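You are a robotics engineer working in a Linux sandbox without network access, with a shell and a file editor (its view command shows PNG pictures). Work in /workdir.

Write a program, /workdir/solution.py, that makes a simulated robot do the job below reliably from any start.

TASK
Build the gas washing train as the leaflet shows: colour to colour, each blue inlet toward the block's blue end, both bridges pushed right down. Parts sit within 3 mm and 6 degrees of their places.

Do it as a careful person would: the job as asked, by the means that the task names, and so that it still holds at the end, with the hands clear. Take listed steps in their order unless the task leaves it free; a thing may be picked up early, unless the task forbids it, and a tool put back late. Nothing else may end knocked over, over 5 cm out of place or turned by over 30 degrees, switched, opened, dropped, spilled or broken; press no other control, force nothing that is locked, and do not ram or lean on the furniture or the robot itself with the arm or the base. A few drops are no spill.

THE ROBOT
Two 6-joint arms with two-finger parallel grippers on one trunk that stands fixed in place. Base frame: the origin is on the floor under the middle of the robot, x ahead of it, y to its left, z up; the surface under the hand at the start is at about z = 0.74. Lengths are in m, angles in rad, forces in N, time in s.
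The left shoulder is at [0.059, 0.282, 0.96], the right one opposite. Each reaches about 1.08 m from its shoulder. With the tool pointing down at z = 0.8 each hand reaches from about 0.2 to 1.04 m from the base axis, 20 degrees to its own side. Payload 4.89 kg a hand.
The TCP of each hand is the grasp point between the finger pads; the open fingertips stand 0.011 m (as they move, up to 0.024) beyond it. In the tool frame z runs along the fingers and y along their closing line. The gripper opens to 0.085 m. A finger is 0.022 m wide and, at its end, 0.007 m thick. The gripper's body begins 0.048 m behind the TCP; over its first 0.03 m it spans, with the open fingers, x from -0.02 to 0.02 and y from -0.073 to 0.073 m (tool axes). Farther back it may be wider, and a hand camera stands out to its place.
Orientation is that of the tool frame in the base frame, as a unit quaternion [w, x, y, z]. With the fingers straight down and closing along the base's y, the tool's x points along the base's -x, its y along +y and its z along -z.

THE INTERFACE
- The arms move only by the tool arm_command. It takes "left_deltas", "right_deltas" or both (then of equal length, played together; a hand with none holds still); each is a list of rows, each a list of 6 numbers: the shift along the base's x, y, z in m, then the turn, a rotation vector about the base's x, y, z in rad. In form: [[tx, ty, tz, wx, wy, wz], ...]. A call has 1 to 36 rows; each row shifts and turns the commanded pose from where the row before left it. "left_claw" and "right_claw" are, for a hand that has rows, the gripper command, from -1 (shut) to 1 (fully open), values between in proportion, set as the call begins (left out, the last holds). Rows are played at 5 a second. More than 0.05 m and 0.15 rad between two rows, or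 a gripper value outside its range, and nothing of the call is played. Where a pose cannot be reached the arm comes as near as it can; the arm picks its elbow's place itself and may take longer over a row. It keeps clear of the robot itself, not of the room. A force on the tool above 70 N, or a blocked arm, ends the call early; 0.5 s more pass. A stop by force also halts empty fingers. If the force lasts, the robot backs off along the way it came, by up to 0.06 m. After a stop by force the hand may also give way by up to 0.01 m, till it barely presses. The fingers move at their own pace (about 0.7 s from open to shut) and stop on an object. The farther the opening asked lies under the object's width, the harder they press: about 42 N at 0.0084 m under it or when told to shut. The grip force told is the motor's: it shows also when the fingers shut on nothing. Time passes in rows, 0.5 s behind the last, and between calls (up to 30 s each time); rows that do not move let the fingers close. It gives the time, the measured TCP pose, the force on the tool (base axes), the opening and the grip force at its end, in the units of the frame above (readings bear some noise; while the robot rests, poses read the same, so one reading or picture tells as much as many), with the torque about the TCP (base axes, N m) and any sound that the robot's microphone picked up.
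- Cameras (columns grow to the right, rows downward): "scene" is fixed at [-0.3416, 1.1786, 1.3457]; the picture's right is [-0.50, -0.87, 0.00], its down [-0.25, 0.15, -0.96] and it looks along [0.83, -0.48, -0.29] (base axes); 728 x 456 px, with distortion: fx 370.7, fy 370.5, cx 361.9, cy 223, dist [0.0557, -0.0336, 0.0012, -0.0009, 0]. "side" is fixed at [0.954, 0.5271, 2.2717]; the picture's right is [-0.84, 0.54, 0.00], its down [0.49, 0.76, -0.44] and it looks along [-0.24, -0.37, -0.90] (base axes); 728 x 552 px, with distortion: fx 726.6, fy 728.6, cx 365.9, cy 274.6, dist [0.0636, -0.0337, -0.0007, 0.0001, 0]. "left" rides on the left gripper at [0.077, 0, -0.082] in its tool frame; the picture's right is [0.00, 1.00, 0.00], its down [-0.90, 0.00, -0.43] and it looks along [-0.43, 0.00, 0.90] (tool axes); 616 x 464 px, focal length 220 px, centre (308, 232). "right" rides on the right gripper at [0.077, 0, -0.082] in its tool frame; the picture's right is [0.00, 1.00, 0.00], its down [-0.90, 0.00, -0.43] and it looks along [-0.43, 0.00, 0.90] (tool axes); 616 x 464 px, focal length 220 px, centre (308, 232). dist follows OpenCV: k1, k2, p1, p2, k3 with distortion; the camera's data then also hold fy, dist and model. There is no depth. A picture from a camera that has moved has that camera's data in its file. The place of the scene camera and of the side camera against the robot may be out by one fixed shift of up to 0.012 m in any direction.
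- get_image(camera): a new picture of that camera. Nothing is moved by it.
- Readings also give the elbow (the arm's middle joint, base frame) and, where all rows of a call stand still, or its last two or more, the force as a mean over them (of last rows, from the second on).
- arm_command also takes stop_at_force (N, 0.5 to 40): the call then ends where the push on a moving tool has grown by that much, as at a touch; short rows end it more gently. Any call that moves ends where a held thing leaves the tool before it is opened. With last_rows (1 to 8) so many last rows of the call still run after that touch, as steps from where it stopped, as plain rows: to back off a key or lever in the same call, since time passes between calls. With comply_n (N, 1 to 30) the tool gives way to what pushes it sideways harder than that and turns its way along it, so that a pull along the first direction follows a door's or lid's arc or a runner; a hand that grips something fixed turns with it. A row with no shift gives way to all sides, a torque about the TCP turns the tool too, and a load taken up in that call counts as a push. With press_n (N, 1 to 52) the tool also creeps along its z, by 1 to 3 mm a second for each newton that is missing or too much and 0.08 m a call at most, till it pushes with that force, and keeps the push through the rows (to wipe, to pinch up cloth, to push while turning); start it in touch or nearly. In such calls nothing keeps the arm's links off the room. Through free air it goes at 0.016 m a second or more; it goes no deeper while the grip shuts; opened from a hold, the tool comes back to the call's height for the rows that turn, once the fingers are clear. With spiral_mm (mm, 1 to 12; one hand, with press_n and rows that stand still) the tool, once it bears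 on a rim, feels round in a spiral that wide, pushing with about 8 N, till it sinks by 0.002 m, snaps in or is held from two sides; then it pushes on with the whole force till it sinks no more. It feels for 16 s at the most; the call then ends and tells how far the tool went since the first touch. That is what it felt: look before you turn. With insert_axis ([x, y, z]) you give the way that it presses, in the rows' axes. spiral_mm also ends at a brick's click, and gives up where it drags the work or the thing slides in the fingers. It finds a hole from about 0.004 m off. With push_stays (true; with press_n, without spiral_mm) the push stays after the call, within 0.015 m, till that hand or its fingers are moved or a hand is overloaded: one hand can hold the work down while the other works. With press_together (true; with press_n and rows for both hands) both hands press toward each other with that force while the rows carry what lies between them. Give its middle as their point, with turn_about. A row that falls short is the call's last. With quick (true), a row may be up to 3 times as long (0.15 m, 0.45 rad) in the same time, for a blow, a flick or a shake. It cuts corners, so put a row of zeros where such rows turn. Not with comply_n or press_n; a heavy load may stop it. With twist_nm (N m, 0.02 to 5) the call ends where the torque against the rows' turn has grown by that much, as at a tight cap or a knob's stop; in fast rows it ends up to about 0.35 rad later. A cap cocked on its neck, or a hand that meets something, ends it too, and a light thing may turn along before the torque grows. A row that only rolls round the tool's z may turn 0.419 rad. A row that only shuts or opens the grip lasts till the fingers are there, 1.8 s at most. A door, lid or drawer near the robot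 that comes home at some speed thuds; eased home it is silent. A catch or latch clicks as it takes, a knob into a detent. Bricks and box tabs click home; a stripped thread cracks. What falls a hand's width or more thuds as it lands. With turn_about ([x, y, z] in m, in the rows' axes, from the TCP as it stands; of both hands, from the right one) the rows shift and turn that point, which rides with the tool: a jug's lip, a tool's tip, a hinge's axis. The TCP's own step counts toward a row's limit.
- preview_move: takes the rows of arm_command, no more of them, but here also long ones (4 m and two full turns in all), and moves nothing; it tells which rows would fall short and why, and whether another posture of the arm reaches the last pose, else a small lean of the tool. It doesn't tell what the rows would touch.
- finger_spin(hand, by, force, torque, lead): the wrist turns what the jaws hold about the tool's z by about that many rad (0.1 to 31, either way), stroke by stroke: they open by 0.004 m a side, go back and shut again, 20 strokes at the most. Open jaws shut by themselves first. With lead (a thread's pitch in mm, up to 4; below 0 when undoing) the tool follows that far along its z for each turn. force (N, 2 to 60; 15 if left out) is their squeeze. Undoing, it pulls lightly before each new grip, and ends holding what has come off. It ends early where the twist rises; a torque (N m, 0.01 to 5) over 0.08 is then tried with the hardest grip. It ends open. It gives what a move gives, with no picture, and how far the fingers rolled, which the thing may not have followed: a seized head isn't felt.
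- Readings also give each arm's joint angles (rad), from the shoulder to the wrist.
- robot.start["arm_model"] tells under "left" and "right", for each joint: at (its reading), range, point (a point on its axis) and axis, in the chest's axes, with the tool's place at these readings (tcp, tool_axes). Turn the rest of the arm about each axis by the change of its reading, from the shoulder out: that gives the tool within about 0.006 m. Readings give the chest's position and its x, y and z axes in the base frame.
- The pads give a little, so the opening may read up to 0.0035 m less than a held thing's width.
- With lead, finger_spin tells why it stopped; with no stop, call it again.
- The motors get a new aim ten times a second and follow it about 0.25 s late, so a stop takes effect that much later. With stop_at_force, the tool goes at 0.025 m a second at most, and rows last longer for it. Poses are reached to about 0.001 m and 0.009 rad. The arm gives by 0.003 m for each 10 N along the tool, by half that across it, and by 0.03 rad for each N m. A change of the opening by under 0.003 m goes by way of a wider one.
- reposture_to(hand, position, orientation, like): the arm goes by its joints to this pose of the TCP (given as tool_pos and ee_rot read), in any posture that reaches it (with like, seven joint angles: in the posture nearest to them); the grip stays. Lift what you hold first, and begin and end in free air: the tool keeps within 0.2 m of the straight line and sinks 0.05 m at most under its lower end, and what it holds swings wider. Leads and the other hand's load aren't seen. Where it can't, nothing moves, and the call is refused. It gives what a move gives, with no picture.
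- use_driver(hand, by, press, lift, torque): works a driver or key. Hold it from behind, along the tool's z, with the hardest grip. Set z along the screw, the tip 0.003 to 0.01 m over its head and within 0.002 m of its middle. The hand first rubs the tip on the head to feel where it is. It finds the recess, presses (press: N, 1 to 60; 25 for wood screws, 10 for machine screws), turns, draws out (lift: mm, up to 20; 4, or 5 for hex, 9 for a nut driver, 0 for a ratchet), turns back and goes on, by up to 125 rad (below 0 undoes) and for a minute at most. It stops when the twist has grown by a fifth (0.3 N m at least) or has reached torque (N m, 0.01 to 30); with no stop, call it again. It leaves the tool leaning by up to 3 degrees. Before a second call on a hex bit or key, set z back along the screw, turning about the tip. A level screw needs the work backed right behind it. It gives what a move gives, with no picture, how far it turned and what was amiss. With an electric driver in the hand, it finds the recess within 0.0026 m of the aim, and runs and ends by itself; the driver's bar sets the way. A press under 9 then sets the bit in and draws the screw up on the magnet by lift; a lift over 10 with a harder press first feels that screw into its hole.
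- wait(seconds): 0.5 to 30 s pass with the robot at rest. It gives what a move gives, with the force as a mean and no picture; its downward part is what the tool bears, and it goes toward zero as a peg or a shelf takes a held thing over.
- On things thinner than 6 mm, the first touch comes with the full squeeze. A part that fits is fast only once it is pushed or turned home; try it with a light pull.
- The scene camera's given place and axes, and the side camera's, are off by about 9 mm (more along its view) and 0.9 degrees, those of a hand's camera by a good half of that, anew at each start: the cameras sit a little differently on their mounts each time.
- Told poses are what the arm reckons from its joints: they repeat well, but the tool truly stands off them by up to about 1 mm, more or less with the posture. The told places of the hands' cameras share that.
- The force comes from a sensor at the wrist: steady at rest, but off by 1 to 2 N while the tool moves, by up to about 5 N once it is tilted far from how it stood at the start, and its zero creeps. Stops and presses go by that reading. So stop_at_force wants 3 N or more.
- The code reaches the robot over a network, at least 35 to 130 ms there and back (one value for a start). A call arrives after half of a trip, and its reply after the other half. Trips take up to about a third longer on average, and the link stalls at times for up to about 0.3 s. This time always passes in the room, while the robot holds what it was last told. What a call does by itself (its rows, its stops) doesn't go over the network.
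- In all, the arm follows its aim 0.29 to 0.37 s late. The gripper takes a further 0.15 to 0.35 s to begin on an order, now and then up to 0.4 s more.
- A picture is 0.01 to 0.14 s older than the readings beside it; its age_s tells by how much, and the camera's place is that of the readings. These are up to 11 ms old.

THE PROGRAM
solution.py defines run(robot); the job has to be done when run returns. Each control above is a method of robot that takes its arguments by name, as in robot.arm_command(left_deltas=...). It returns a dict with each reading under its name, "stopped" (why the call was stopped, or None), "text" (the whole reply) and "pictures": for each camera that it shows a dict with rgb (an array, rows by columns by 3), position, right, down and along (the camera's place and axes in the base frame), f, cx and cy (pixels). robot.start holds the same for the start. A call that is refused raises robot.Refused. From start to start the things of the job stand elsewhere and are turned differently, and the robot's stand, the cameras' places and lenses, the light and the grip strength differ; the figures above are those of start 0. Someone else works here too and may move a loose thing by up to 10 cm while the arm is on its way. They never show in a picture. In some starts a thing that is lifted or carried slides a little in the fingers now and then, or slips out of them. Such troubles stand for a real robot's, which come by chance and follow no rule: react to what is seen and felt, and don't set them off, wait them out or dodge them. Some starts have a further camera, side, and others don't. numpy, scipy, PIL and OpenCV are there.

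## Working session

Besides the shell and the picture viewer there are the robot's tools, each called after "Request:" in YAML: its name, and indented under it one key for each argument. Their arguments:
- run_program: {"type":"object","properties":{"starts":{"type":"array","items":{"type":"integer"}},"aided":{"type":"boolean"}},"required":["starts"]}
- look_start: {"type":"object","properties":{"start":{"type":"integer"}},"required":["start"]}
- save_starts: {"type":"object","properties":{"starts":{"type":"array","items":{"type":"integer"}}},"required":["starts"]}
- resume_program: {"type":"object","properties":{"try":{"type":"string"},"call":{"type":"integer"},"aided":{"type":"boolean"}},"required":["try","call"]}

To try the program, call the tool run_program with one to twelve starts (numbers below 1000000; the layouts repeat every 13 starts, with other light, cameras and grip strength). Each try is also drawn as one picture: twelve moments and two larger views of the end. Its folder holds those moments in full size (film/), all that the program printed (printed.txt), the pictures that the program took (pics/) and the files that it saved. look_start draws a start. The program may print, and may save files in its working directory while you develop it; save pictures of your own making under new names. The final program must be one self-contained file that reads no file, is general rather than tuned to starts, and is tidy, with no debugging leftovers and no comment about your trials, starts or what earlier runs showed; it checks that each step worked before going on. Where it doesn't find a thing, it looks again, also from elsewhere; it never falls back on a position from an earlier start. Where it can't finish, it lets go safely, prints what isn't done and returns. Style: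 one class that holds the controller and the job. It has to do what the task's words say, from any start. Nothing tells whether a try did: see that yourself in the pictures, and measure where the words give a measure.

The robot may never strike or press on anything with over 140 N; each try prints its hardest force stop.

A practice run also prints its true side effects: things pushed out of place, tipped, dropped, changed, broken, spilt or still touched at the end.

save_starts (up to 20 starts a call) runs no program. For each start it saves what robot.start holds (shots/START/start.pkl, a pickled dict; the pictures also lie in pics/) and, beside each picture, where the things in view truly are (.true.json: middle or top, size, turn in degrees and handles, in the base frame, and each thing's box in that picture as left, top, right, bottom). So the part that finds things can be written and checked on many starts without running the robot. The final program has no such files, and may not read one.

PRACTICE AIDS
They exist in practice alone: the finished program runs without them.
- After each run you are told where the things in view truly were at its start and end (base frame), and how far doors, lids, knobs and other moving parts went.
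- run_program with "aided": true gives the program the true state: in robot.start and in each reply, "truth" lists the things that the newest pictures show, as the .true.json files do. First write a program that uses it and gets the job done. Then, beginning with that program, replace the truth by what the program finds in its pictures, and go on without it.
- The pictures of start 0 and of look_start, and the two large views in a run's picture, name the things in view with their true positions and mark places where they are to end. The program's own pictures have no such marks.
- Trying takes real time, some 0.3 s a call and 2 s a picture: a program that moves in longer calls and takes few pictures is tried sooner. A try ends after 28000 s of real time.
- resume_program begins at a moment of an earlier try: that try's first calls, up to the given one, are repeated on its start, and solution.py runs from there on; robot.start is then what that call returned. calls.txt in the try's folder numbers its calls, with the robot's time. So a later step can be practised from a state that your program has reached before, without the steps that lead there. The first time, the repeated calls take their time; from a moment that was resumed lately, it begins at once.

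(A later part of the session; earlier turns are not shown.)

View /workdir/v/r0.png

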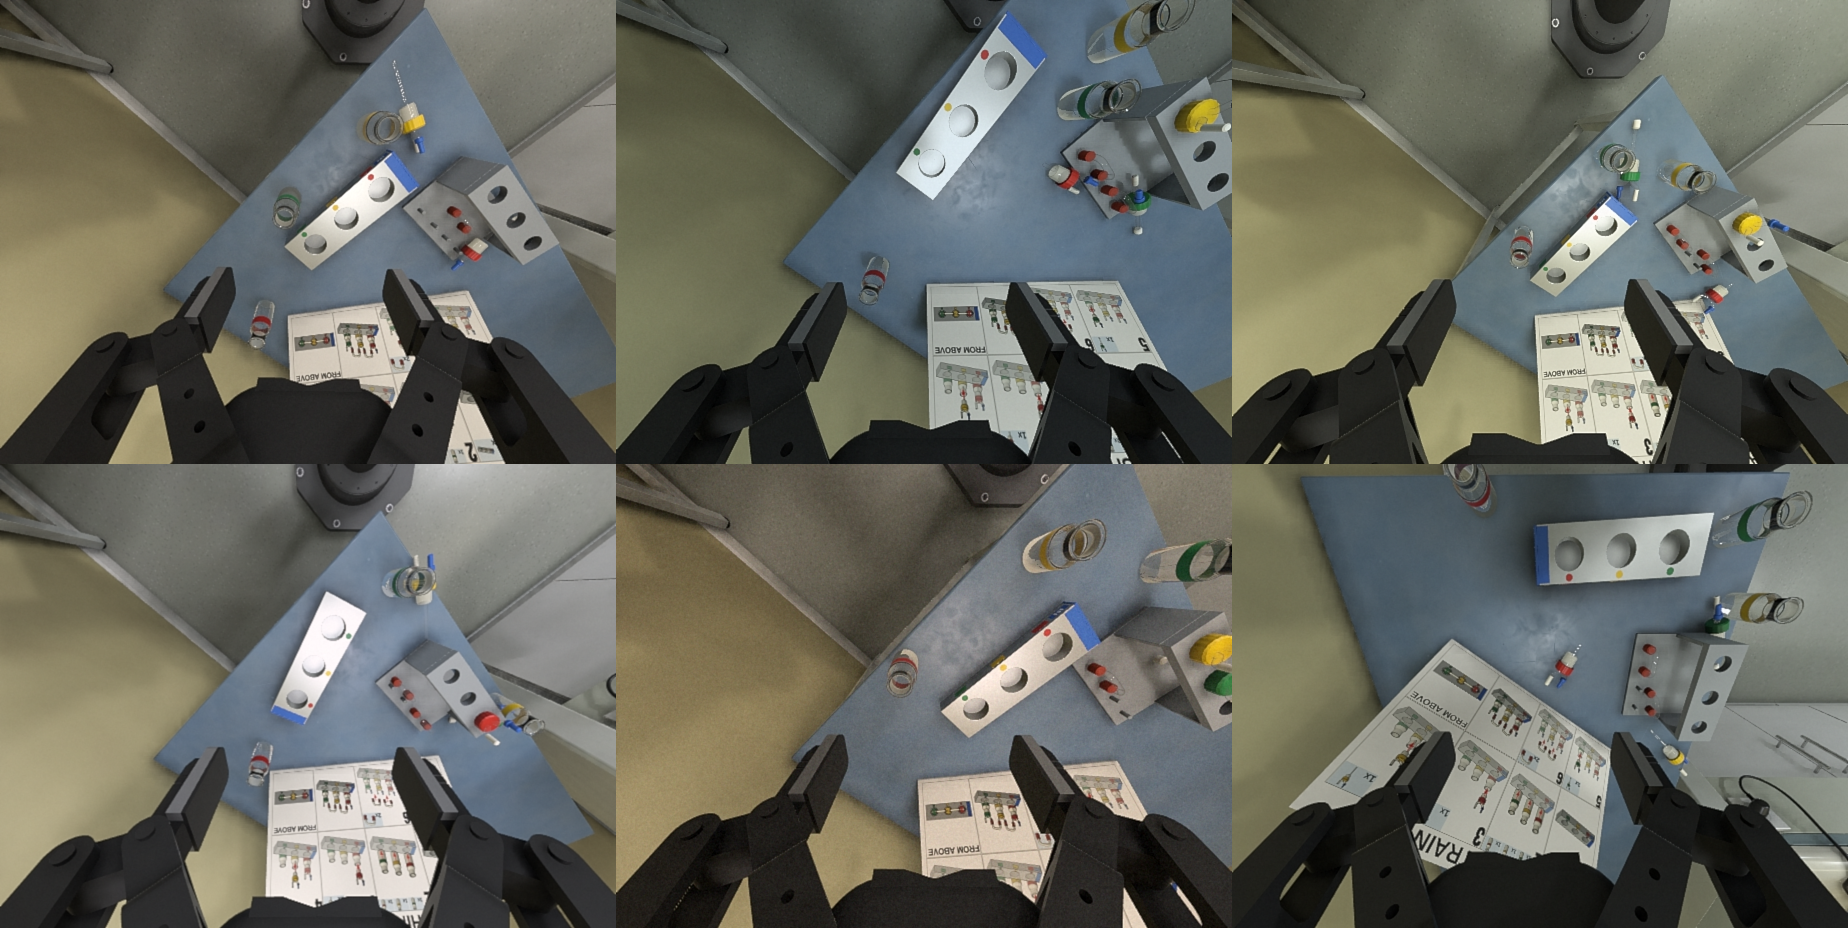

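View /workdir/v/side0.png

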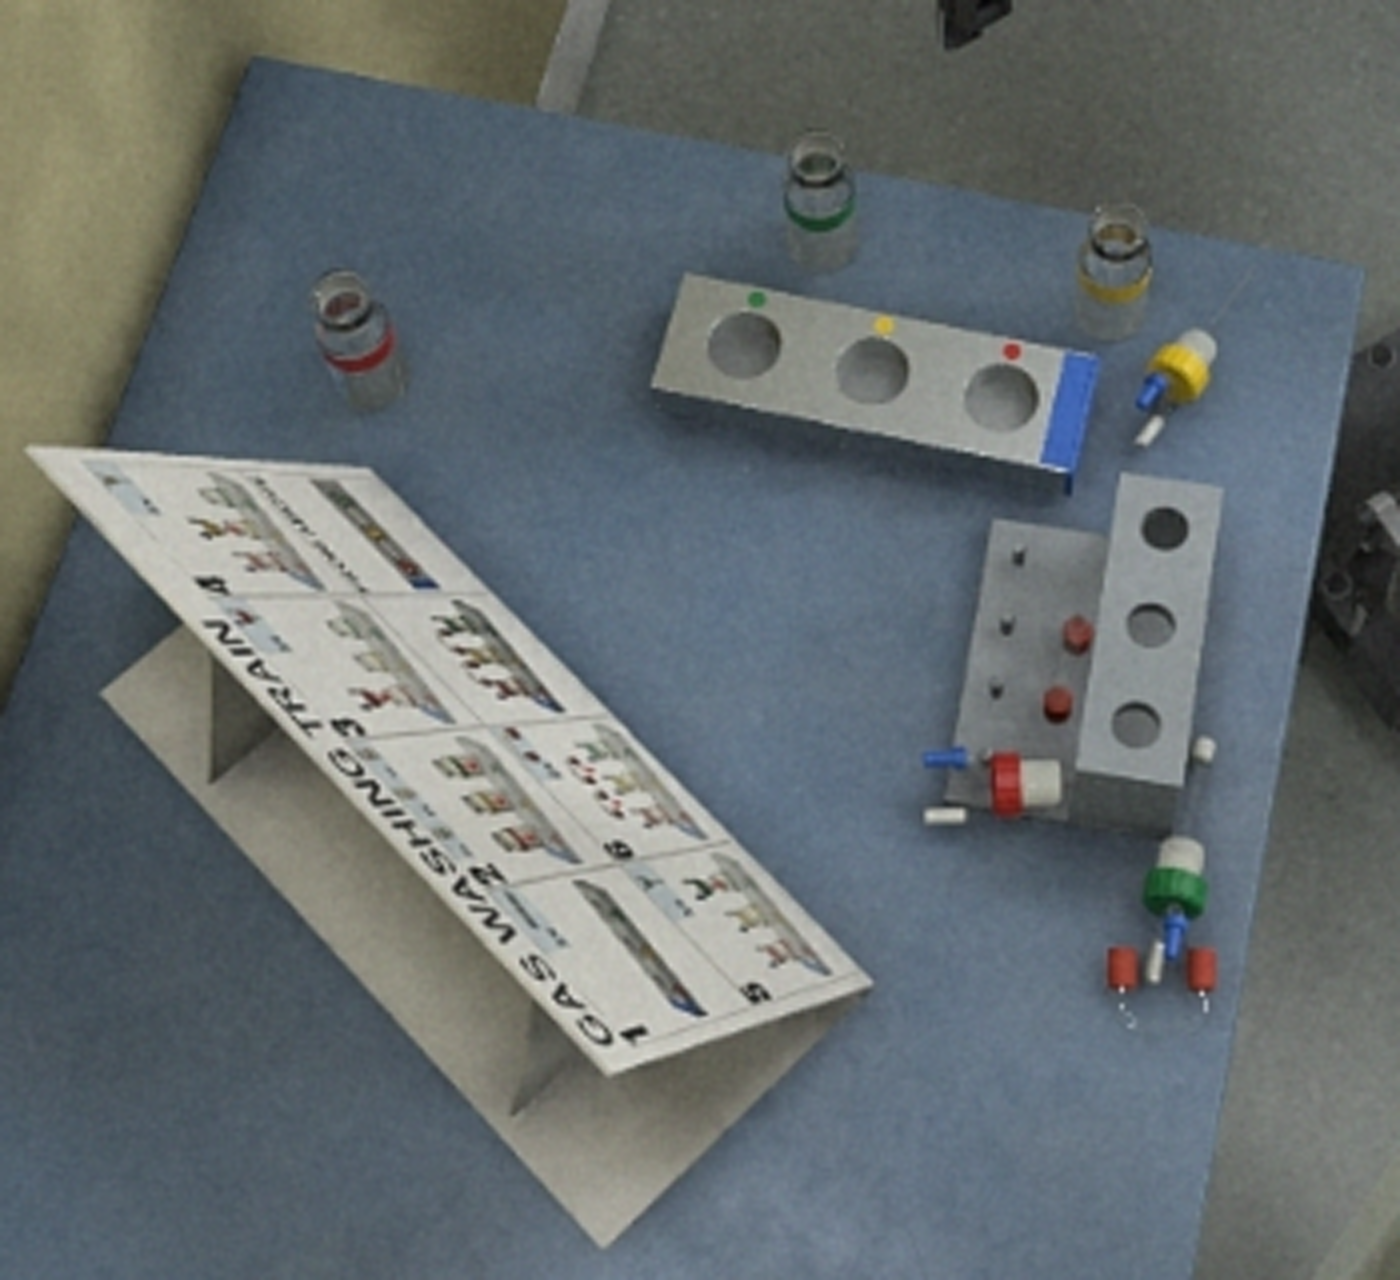

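Request:
save_starts:
  starts: [13,14,15,16,17,18,19,20,21,22,23,24,25,26,27,100,1001,20002,300003,999999]

```text
shots/13: start.pkl, pics/000_scene.true.json, pics/000_right.true.json, pics/000_left.true.json, pics/000_side.true.json
shots/14: start.pkl, pics/000_scene.true.json, pics/000_right.true.json, pics/000_left.true.json, pics/000_side.true.json
shots/15: start.pkl, pics/000_scene.true.json, pics/000_right.true.json, pics/000_left.true.json, pics/000_side.true.json
shots/16: start.pkl, pics/000_scene.true.json, pics/000_right.true.json, pics/000_left.true.json, pics/000_side.true.json
shots/17: start.pkl, pics/000_scene.true.json, pics/000_right.true.json, pics/000_left.true.json, pics/000_side.true.json
shots/18: start.pkl, pics/000_scene.true.json, pics/000_right.true.json, pics/000_left.true.json, pics/000_side.true.json
shots/19: start.pkl, pics/000_scene.true.json, pics/000_right.true.json, pics/000_left.true.json, pics/000_side.true.json
shots/20: start.pkl, pics/000_scene.true.json, pics/000_right.true.json, pics/000_left.true.json, pics/000_side.true.json
shots/21: start.pkl, pics/000_scene.true.json, pics/000_right.true.json, pics/000_left.true.json, pics/000_side.true.json
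shots/22: start.pkl, pics/000_scene.true.json, pics/000_right.true.json, pics/000_left.true.json, pics/000_side.true.json
shots/23: start.pkl, pics/000_scene.true.json, pics/000_right.true.json, pics/000_left.true.json, pics/000_side.true.json
shots/24: start.pkl, pics/000_scene.true.json, pics/000_right.true.json, pics/000_left.true.json, pics/000_side.true.json
shots/25: start.pkl, pics/000_scene.true.json, pics/000_right.true.json, pics/000_left.true.json, pics/000_side.true.json
shots/26: start.pkl, pics/000_scene.true.json, pics/000_right.true.json, pics/000_left.true.json, pics/000_side.true.json
shots/27: start.pkl, pics/000_scene.true.json, pics/000_right.true.json, pics/000_left.true.json, pics/000_side.true.json
shots/100: start.pkl, pics/000_scene.true.json, pics/000_right.true.json, pics/000_left.true.json, pics/000_side.true.json
shots/1001: start.pkl, pics/000_scene.true.json, pics/000_right.true.json, pics/000_left.true.json, pics/000_side.true.json
shots/20002: start.pkl, pics/000_scene.true.json, pics/000_right.true.json, pics/000_left.true.json, pics/000_side.true.json
shots/300003: start.pkl, pics/000_scene.true.json, pics/000_right.true.json, pics/000_left.true.json, pics/000_side.true.json
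shots/999999: start.pkl, pics/000_scene.true.json, pics/000_right.true.json, pics/000_left.true.json, pics/000_side.true.json
```

```bash
cd /workdir; cat > sidecrop.py <<'E'
import pickle,cv2,numpy as np,json,sys
def crop(i,sc=2.4):
    s=pickle.load(open(f'shots/{i}/start.pkl','rb'))
    if 'side' not in s['pictures']: return np.zeros((600,600,3),np.uint8)
    T=json.load(open(f'shots/{i}/pics/000_side.true.json'))['things']
    b=np.array([t['box'] for t in T if 'box' in t and any(w in t['name'] for w in('head','bridge','gas bottle','block'))])
    c=(b[:,:2].min(0)+b[:,2:].max(0))/2; r=max((b[:,2:].max(0)-b[:,:2].min(0)))/2+15
    k=300/r
    M=np.array([[k,0,300-k*c[0]],[0,k,300-k*c[1]]])
    im=cv2.warpAffine(s['pictures']['side']['rgb'][...,::-1],M,(600,600),flags=cv2.INTER_CUBIC)
    cv2.putText(im,str(i),(10,30),0,1,(0,255,255),2)
    return im
ids=list(map(int,sys.argv[2:]))
ims=[crop(i) for i in ids]
cv2.imwrite(sys.argv[1],np.vstack([np.hstack(ims[j:j+3]) for j in range(0,len(ims),3)]))
E
python3 sidecrop.py v/a.png 1 2 3 4 5 6; python3 sidecrop.py v/b.png 7 8 9 10 11 12
```

```text
(no output)
```

View /workdir/v/a.png

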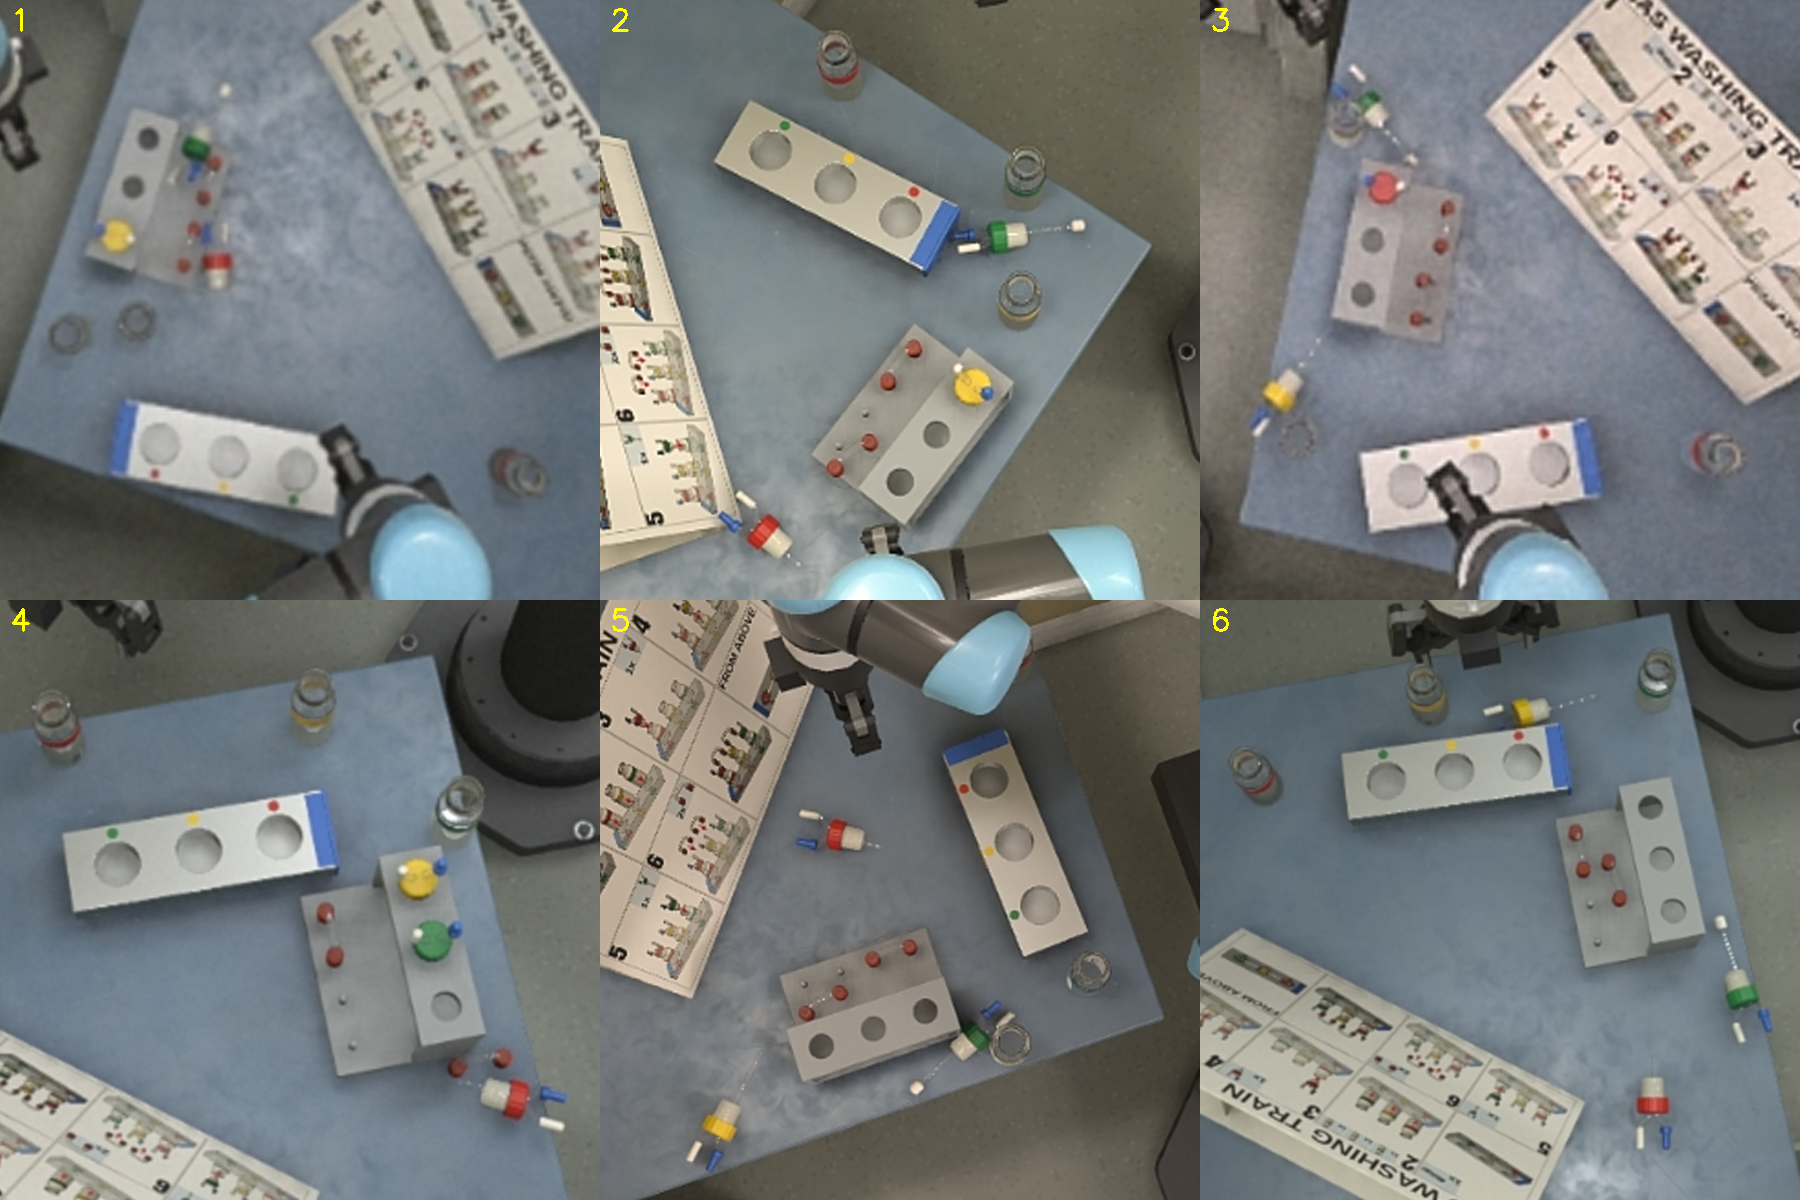

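View /workdir/v/b.png

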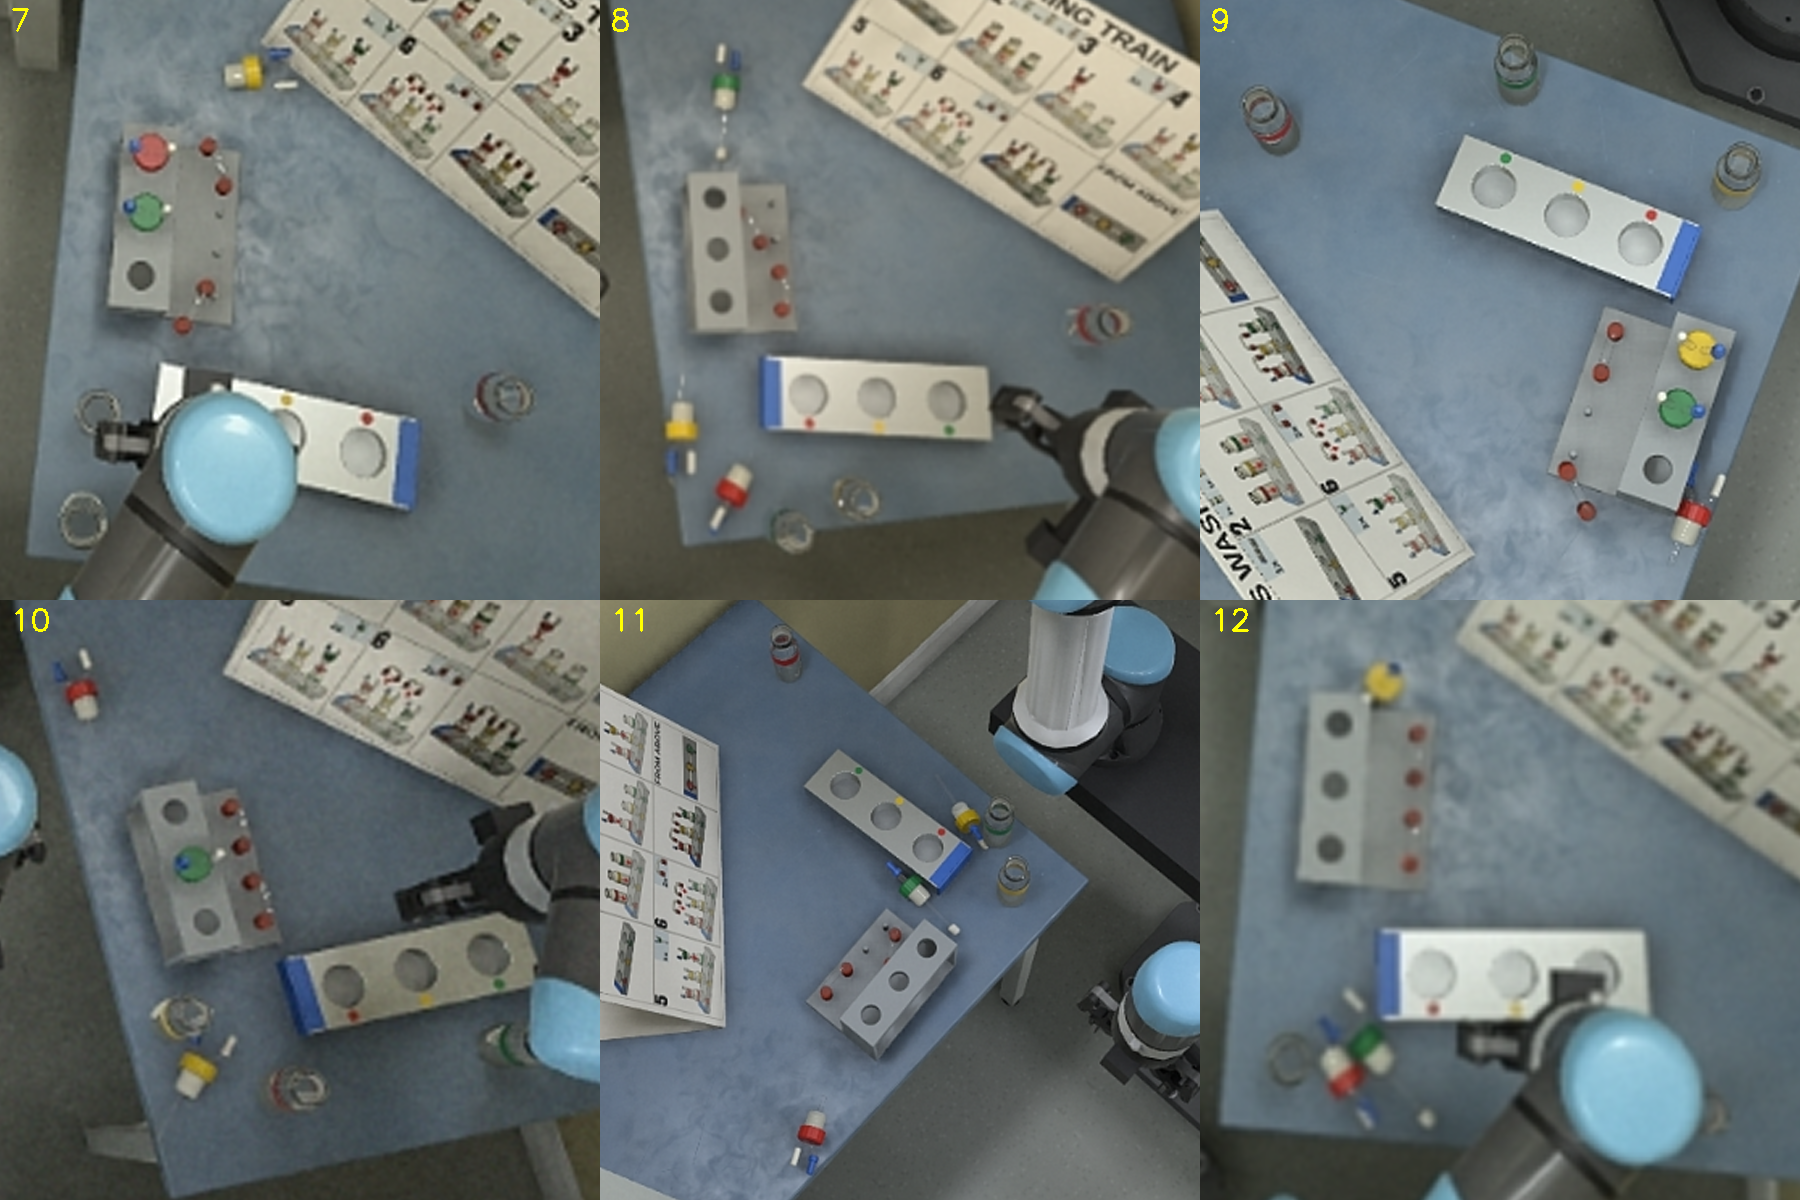

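```bash
cd /workdir; python3 -c "
import pickle,json,glob,os
def th(i):
    seen={}
    for f in sorted(glob.glob(f'shots/{i}/pics/*.true.json')):
        for t in json.load(open(f))['things']:
            if any(w in t['name'] for w in('head','bridge','gas bottle','block')): seen[(t['name'],tuple(t['centre']))]=(t['yaw'],t['tilt'])
    return seen
for i in sorted(map(int,os.listdir('shots'))):
    if i<13: continue
    s=pickle.load(open(f'shots/{i}/start.pkl','rb'))
    a=th(i); b=th(i%13)
    print(i,i%13,a==b,list(s['pictures']),s['left_tool_pos'],s['right_tool_pos'],s['pictures']['left']['f'],s['pictures']['left']['rgb'].shape,s['pictures']['scene']['position'],s['pictures'].get('side',{}).get('position'))
    if a!=b: print('   ',set(a.items())^set(b.items()))
"
```

```text
13 0 True ['scene', 'right', 'left', 'side'] [0.6533, 0.3507, 1.0707] [0.5365, -0.1648, 1.0878] 219.7 (464, 616, 3) [-0.049  -0.6636  1.2959] [0.9575 0.5165 2.2719]
14 1 False ['scene', 'right', 'left', 'side'] [0.5928, 0.1739, 1.0381] [0.5107, -0.2308, 1.1057] 219.7 (464, 616, 3) [-0.3138  1.5989  1.4628] [ 0.4806 -0.0028  2.205 ]
    {(('red banded gas bottle', (0.837, -0.357, 0.792)), (-111.0, 0)), (('red banded gas bottle', (0.838, -0.357, 0.792)), (-111.0, 0))}
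15 2 True ['scene', 'right', 'left', 'side'] [0.5261, 0.1935, 1.1114] [0.6797, -0.3316, 1.0569] 219.7 (464, 616, 3) [-0.066  -0.5786  1.3165] [0.4906 0.042  2.1904]
16 3 True ['scene', 'right', 'left', 'side'] [0.5105, 0.2317, 1.1118] [0.5772, -0.219, 1.066] 219.7 (464, 616, 3) [-0.2813  1.6382  1.4521] [0.4547 0.0691 2.1788]
17 4 False ['scene', 'right', 'left', 'side'] [0.6187, 0.3063, 1.0718] [0.5953, -0.2859, 1.0824] 219.7 (464, 616, 3) [-0.7481  1.5989  1.7111] [0.4695 0.1371 2.1653]
    {(('glass bridge', (0.66, 0.177, 0.763)), (-45.0, 0)), (('glass bridge', (0.66, 0.178, 0.763)), (-45.0, 0))}
18 5 False ['scene', 'right', 'left', 'side'] [0.4739, -0.0056, 1.1052] [0.4558, -0.4963, 1.0724] 219.7 (464, 616, 3) [0.8941 1.0713 1.2297] [ 0.6767 -0.5617  2.1815]
    {(('green bottle head', (0.468, -0.329, 0.754)), (128.0, 81)), (('head rack', (0.545, -0.408, 0.79)), (-90.0, 0)), (('head rack', (0.545, -0.407, 0.79)), (-90.0, 0)), (('green bottle head', (0.467, -0.329, 0.754)), (128.0, 81))}
19 6 False ['scene', 'right', 'left', 'side'] [0.4698, -0.0622, 1.1145] [0.2079, -0.914, 1.1056] 219.7 (464, 616, 3) [0.6656 0.9895 1.4339] [ 1.0514 -0.3581  2.2934]
    {(('red banded gas bottle', (0.358, -0.783, 0.792)), (-103.0, 0)), (('red bottle head', (0.782, -0.428, 0.756)), (-102.0, 90)), (('red bottle head', (0.783, -0.428, 0.756)), (-102.0, 90)), (('red banded gas bottle', (0.359, -0.783, 0.792)), (-103.0, 0)), (('head rack', (0.545, -0.408, 0.79)), (-90.0, 0))}
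20 7 False ['scene', 'right', 'left', 'side'] [0.5604, -0.0016, 1.0797] [0.3165, -0.7892, 1.0535] 219.7 (464, 616, 3) [-0.2786 -0.6881  1.1363] [ 0.7038 -0.4193  2.2167]
    {(('red bottle head', (0.651, -0.422, 0.843)), (-90.0, 0)), (('green bottle head', (0.595, -0.422, 0.823)), (-90.0, 0)), (('head rack', (0.595, -0.457, 0.79)), (-90.0, 0)), (('red bottle head', (0.651, -0.423, 0.843)), (-90.0, 0)), (('red banded gas bottle', (0.474, -0.766, 0.792)), (55.0, 0)), (('green bottle head', (0.595, -0.423, 0.823)), (-90.0, 0)), (('yellow bottle head', (0.758, -0.503, 0.755)), (-167.0, 85)), (('yellow bottle head', (0.757, -0.503, 0.755)), (-167.0, 85)), (('red banded gas bottle', (0.475, -0.766, 0.792)), (55.0, 0))}
21 8 True ['scene', 'right', 'left', 'side'] [0.5388, 0.1552, 1.0234] [0.573, -0.2504, 1.0312] 219.7 (464, 616, 3) [-0.0918  1.1491  1.4463] [0.4325 0.3168 2.1915]
22 9 True ['scene', 'right', 'left', 'side'] [0.5724, 0.2556, 1.0425] [0.664, -0.3115, 1.0492] 219.7 (464, 616, 3) [0.8828 1.7698 1.2673] [0.6986 0.2163 2.1905]
23 10 False ['scene', 'right', 'left', 'side'] [0.4742, -0.0089, 1.0979] [0.5018, -0.5814, 1.0087] 219.7 (464, 616, 3) [-0.167  -0.8006  1.464 ] [0.4413 0.1064 2.1753]
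    {(('green bottle head', (0.545, -0.322, 0.823)), (-90.0, 0)), (('head rack', (0.545, -0.357, 0.79)), (-90.0, 0)), (('green bottle head', (0.545, -0.323, 0.823)), (-90.0, 0)), (('head rack', (0.545, -0.358, 0.79)), (-90.0, 0))}
24 11 True ['scene', 'right', 'left', 'side'] [0.3803, -0.0769, 1.1072] [0.3682, -0.4802, 1.0775] 219.7 (464, 616, 3) [-0.3303 -0.8529  1.2516] [5.2010e-01 9.0000e-04 2.2414e+00]
25 12 True ['scene', 'right', 'left', 'side'] [0.4676, -0.0772, 1.0431] [0.3624, -0.5302, 1.064] 219.7 (464, 616, 3) [0.7041 1.4801 1.301 ] [ 0.9279 -0.2681  2.2767]
26 0 True ['scene', 'right', 'left', 'side'] [0.602, 0.352, 1.0434] [0.5181, -0.214, 1.0182] 219.7 (464, 616, 3) [-0.1253  1.4203  1.3062] [ 0.0761 -0.7372  1.3038]
27 1 True ['scene', 'right', 'left', 'side'] [0.6723, 0.2654, 1.0166] [0.531, -0.2925, 1.0941] 219.7 (464, 616, 3) [ 0.1302 -0.7414  1.3123] [1.0331 0.2765 2.2539]
100 9 True ['scene', 'right', 'left', 'side'] [0.605, 0.274, 1.032] [0.6582, -0.2424, 1.0729] 219.7 (464, 616, 3) [0.9226 1.7559 1.3561] [1.2293 0.0651 2.2571]
1001 0 True ['scene', 'right', 'left', 'side'] [0.6491, 0.3757, 1.0142] [0.5172, -0.2167, 1.0429] 219.7 (464, 616, 3) [0.2982 1.6254 1.3777] [-0.2852  1.0291  1.6431]
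20002 8 False ['scene', 'right', 'left', 'side'] [0.5494, 0.112, 1.0843] [0.5765, -0.3587, 1.0427] 219.7 (464, 616, 3) [ 0.0655 -0.6678  1.1811] [ 0.6239 -0.0744  2.1549]
    {(('glass bridge', (0.732, 0.005, 0.775)), (74.0, 0)), (('red bottle head', (0.49, -0.148, 0.756)), (49.0, 78)), (('glass bridge', (0.732, 0.004, 0.775)), (74.0, 0)), (('yellow banded gas bottle', (0.564, -0.247, 0.792)), (142.0, 0)), (('red bottle head', (0.49, -0.147, 0.756)), (49.0, 78)), (('yellow banded gas bottle', (0.563, -0.247, 0.792)), (142.0, 0))}
300003 2 False ['scene', 'right', 'left', 'side'] [0.5195, 0.2126, 1.0051] [0.6198, -0.3021, 1.0313] 219.7 (464, 616, 3) [-0.3043 -1.1729  1.7868] [1.0418 0.5544 2.2096]
    {(('red bottle head', (0.782, 0.149, 0.757)), (-131.0, 80)), (('bottle block', (0.652, -0.186, 0.757)), (-39.0, 0)), (('bottle block', (0.651, -0.186, 0.757)), (-39.0, 0)), (('red bottle head', (0.782, 0.15, 0.757)), (-131.0, 80))}
999999 0 True ['scene', 'right', 'left', 'side'] [0.5216, 0.2034, 1.0475] [0.5854, -0.2357, 1.0703] 219.7 (464, 616, 3) [-0.1385  1.4007  1.3301] [ 0.3239 -0.2876  2.0473]
```

```bash
cd /workdir; cat > solution.py <<'E'
import numpy as np, pickle, os, time, sys
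from scipy.spatial.transform import Rotation as Rot
def R_of(q): return Rot.from_quat([q[1],q[2],q[3],q[0]]).as_matrix()
def tool(yaw, pitch=0.0):
    # yaw about z; pitch about tool y
    return Rot.from_euler('z',yaw,degrees=True).as_matrix()@np.diag([-1.,1,-1])@Rot.from_euler('y',pitch,degrees=True).as_matrix()
class X:
    def __init__(s,robot):
        s.r=robot; s.last=robot.start; s.log=[]
    def pose(s,h): return np.array(s.last[h+'_tool_pos']),R_of(s.last[h+'_ee_rot'])
    def go(s,h,p,R,claw=None):
        p0,R0=s.pose(h); d=np.array(p)-p0; w=Rot.from_matrix(R@R0.T).as_rotvec()
        n=int(max(1,np.ceil(np.linalg.norm(d)/0.035),np.ceil(np.linalg.norm(w)/0.12)))
        k={h+'_deltas':[list(np.r_[d,w]/n)]*n}
        if claw is not None: k[h+'_claw']=claw
        t=time.time()
        s.last=s.r.arm_command(**k)
        p1,R1=s.pose(h)
        print('go',n,np.round(p1-p,4),np.round(Rot.from_matrix(R1@R.T).as_rotvec(),4),s.last['stopped'],list(s.last.get('pictures',{})),round(time.time()-t,2),s.last['time_s'])
    def pic(s,h):
        t=time.time()
        r=s.r.get_image(camera=h)
        print('pic',list(r),round(time.time()-t,2))
        s.log.append((h,dict(s.last),r))
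def run(robot):
    print(os.getcwd(),os.listdir('.'),sys.version,os.cpu_count(),dir(robot))
    x=X(robot)
    print(robot.start.get('truth'))
    x.go('left',[0.40,0.35,1.15],tool(0))
    print(x.last['text'])
    # leaflet
    x.go('right',[0.80,-0.05,1.05],tool(0,-25)); x.pic('right')
    print(x.log[-1][2]['text'])
    x.go('right',[0.80,-0.05,1.0],tool(0,-5)); x.pic('right')
    x.go('right',[0.85,-0.15,0.93],tool(0,-20)); x.pic('right')
    x.go('right',[0.85,-0.02,0.93],tool(0,-20)); x.pic('right')
    x.go('right',[0.85,0.08,0.93],tool(0,-20)); x.pic('right')
    x.go('right',[0.70,0.0,0.98],tool(0,0)); x.pic('right')
    print(x.last['text'])
    pickle.dump(x.log,open('log.pkl','wb'))
E
```

```text
(no output)
```

Request:
run_program:
  starts: [4]
  aided: true

```text
start 4: the program ran to its end; ended at 13 s after 13 calls; force stops 0; side effects: none; picture: runs/003_start4/film.png
truly, at the start (base frame, m): bottle block middle [0.641, -0.14, 0.757], turned -46.0 degrees; red banded gas bottle middle [0.622, -0.315, 0.792], turned -5.0 degrees; red bottle head middle [0.672, 0.216, 0.756], turned 18.0 degrees; yellow banded gas bottle middle [0.471, -0.129, 0.792], turned -36.0 degrees; yellow bottle head middle [0.574, 0.047, 0.823], turned -45.0 degrees; green banded gas bottle middle [0.483, 0.039, 0.792], turned -43.0 degrees; green bottle head middle [0.613, 0.087, 0.823], turned -45.0 degrees; glass bridge middle [0.641, 0.003, 0.781], turned 45.0 degrees; glass bridge middle [0.66, 0.177, 0.763], turned -45.0 degrees; right hotplate plug middle [0.663, 0.494, 0.786], turned -45.0 degrees; head rack middle [0.638, 0.062, 0.79], turned -45.0 degrees
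truly, at the end (base frame, m): bottle block middle [0.641, -0.14, 0.757], turned -46.0 degrees; red banded gas bottle middle [0.622, -0.315, 0.792], turned -5.0 degrees; red bottle head middle [0.672, 0.216, 0.756], turned 18.0 degrees; yellow banded gas bottle middle [0.471, -0.129, 0.792], turned -36.0 degrees; yellow bottle head middle [0.574, 0.047, 0.823], turned -45.0 degrees; green banded gas bottle middle [0.483, 0.039, 0.792], turned -43.0 degrees; green bottle head middle [0.613, 0.087, 0.823], turned -45.0 degrees; glass bridge middle [0.641, 0.003, 0.781], turned 45.0 degrees; glass bridge middle [0.66, 0.177, 0.763], turned -45.0 degrees; head rack middle [0.638, 0.062, 0.79], turned -45.0 degrees; gas train leaflet middle [0.957, -0.076, 0.873], turned -82.0 degrees
'size': [0.125, 0.17, 0.1], 'yaw': -45.0, 'tilt': 0, 'foot_top_z': [0.74, 0.84]}]
go 6 [ 0.0006 -0.0001  0.0002] [-0.002 -0.004  0.   ] None [] 1.15 2.0
time_s: 2.0
left_tool_pos: [0.4006, 0.3499, 1.1502]
left_ee_rot: [0.002, 0.0, 1.0, -0.001]
left_ft_force: [0.0, -0.2, 0.0]
left_torque: [0.02, 0.01, 0.0]
left_width: 0.0853
left_grasp_force: 0.1
left_joint angles: [-0.194, -0.41, 0.0, 1.874, 1.466, 1.569, -0.194]
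left_elbow: [-0.105, 0.38, 1.3498]
right_tool_pos: [0.5875, -0.2826, 1.0186]
right_ee_rot: [0.0, -0.002, 1.0, -0.001]
right_ft_force: [0.1, 0.3, 0.0]
right_torque: [-0.05, 0.02, 0.01]
right_width: 0.0853
right_grasp_force: 0.1
right_joint angles: [0.007, 0.131, 0.0, 1.752, 1.883, 1.573, 0.003]
right_elbow: [0.1152, -0.413, 1.3809]
left joints allow a turn about the tool's z of: [2.793, -3.142]
chest position: [-0.0002, 0.0001, 0.96]
chest axes: [[1.0, 0.0001, 0.0], [-0.0001, 1.0, 0.0], [0.0, 0.0, 1.0]]
go 10 [-0.0005  0.0011  0.    ] [-0.003   0.0031 -0.0048] None [] 1.57 4.7
pic ['stopped', 'text', 'taken', 'truth', 'pictures'] 1.13
taken
go 3 [-0.0001 -0.0012  0.    ] [ 0.0037 -0.0028  0.0062] None [] 0.96 6.1
pic ['stopped', 'text', 'taken', 'truth', 'pictures'] 1.35
go 4 [ 0.0001  0.0006 -0.0007] [0.002  0.0013 0.0003] None [] 0.99 7.7
pic ['stopped', 'text', 'taken', 'truth', 'pictures'] 0.67
go 4 [-0.0001  0.0002  0.0006] [-0.002   0.0013 -0.0003] None [] 0.94 9.3
pic ['stopped', 'text', 'taken', 'truth', 'pictures'] 0.73
go 3 [-0.0002  0.0007 -0.0005] [ 0.0023 -0.0006 -0.0016] None [] 0.95 10.8
pic ['stopped', 'text', 'taken', 'truth', 'pictures'] 0.75
go 6 [ 0.     -0.0003  0.0006] [ 0.    -0.006  0.002] None [] 1.1 12.8
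pic ['stopped', 'text', 'taken', 'truth', 'pictures'] 1.24
time_s: 12.8
left_tool_pos: [0.4002, 0.3498, 1.1502]
left_ee_rot: [0.0, 0.0, 1.0, -0.001]
left_ft_force: [-0.5, 0.0, -0.1]
left_torque: [0.01, -0.08, 0.01]
left_width: 0.0853
left_grasp_force: 0.1
left_joint angles: [-0.194, -0.41, 0.0, 1.873, 1.463, 1.569, -0.194]
left_elbow: [-0.1049, 0.3809, 1.3501]
right_tool_pos: [0.7, -0.0003, 0.9806]
right_ee_rot: [0.003, -0.001, 1.0, 0.0]
right_ft_force: [0.1, -0.7, 0.4]
right_torque: [0.1, 0.03, -0.01]
right_width: 0.0853
right_grasp_force: 0.0
right_joint angles: [0.405, 0.677, 0.0, 1.072, 1.754, 1.573, 0.403]
right_elbow: [0.3021, -0.3092, 1.2912]
right joints allow a turn about the tool's z of: [2.618, -3.316]
chest position: [-0.0001, 0.0001, 0.96]
chest axes: [[1.0, -0.0001, 0.0], [0.0001, 1.0, 0.0], [0.0, 0.0, 1.0]]
```

```bash
cd /workdir; ls -R runs/003_start4 | head -60; cat runs/003_start4/calls.txt | cut -c1-200; head -c 1500 runs/003_start4/printed.txt
```

```text
runs/003_start4:
calls.txt
film
film.png
log.pkl
pics
printed.txt
solution.py

runs/003_start4/film:
00_0s.png
01_0s.png
02_6s.png
03_6s.png
04_6s.png
05_6s.png
06_13s.png
07_13s.png
08_13s.png
09_13s.png
10_13s.png
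11_13s.png

runs/003_start4/pics:
000_left.json
000_left.png
000_right.json
000_right.png
000_scene.json
000_scene.png
000_side.json
000_side.png
003_right.json
003_right.png
006_right.json
006_right.png
008_right.json
008_right.png
010_right.json
010_right.png
012_right.json
012_right.png
015_right.json
015_right.png
1 2.0 s arm_command
2 4.7 s arm_command
3 4.8 s get_image
4 6.1 s arm_command
5 6.2 s get_image
6 7.7 s arm_command
7 7.8 s get_image
8 9.3 s arm_command
9 9.4 s get_image
10 10.8 s arm_command
11 10.9 s get_image
12 12.8 s arm_command
13 12.9 s get_image
/workdir/runs/003_start4 ['.link', 'solution.py', 'printed.txt', 'pics'] 3.13.15 (main, Aug  5 2026, 12:25:43) [GCC 15.3.0] 2 ['Refused', '__class__', '__delattr__', '__dict__', '__dir__', '__doc__', '__eq__', '__firstlineno__', '__format__', '__ge__', '__getattr__', '__getattribute__', '__getstate__', '__gt__', '__hash__', '__init__', '__init_subclass__', '__le__', '__lt__', '__module__', '__ne__', '__new__', '__reduce__', '__reduce_ex__', '__repr__', '__setattr__', '__sizeof__', '__static_attributes__', '__str__', '__subclasshook__', '__weakref__', '_answer', '_n', 'start']
[{'name': 'bottle block', 'centre': [0.641, -0.14, 0.757], 'size': [0.248, 0.076, 0.034], 'yaw': -46.0, 'tilt': 0, 'foot_top_z': [0.74, 0.774]}, {'name': 'red banded gas bottle', 'centre': [0.622, -0.315, 0.792], 'size': [0.042, 0.042, 0.105], 'yaw': -5.0, 'tilt': 0, 'foot_top_z': [0.74, 0.845]}, {'name': 'red bottle head', 'centre': [0.672, 0.216, 0.756], 'size': [0.045, 0.034, 0.097], 'yaw': 18.0, 'tilt': 90, 'foot_top_z': [0.73, 0.783]}, {'name': 'yellow banded gas bottle', 'centre': [0.471, -0.129, 0.792], 'size': [0.042, 0.042, 0.105], 'yaw': -36.0, 'tilt': 0, 'foot_top_z': [0.74, 0.845]}, {'name': 'yellow bottle head', 'centre':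 [0.574, 0.047, 0.823], 'size': [0.045, 0.034, 0.137], 'yaw': -45.0, 'tilt': 0, 'foot_top_z': [0.755, 0.892]}, {'name': 'green banded gas bottle', 'centre': [0.483, 0.039, 0.792], 'size': [0.042, 0.042, 0.105], 'yaw': -43.0, 'tilt': 0, 'foot_top_z': [0.74, 0.845]}, {'name': 
```

```bash
cd /workdir; python3 -c "
import cv2,numpy as np
ims=[cv2.imread(f'runs/003_start4/pics/{n:03d}_right.png')[::-1,::-1] for n in (3,6,8,10,12,15)]
cv2.imwrite('v/a.png',np.vstack([np.hstack(ims[:3]),np.hstack(ims[3:])]))
"
```

```text
(no output)
```

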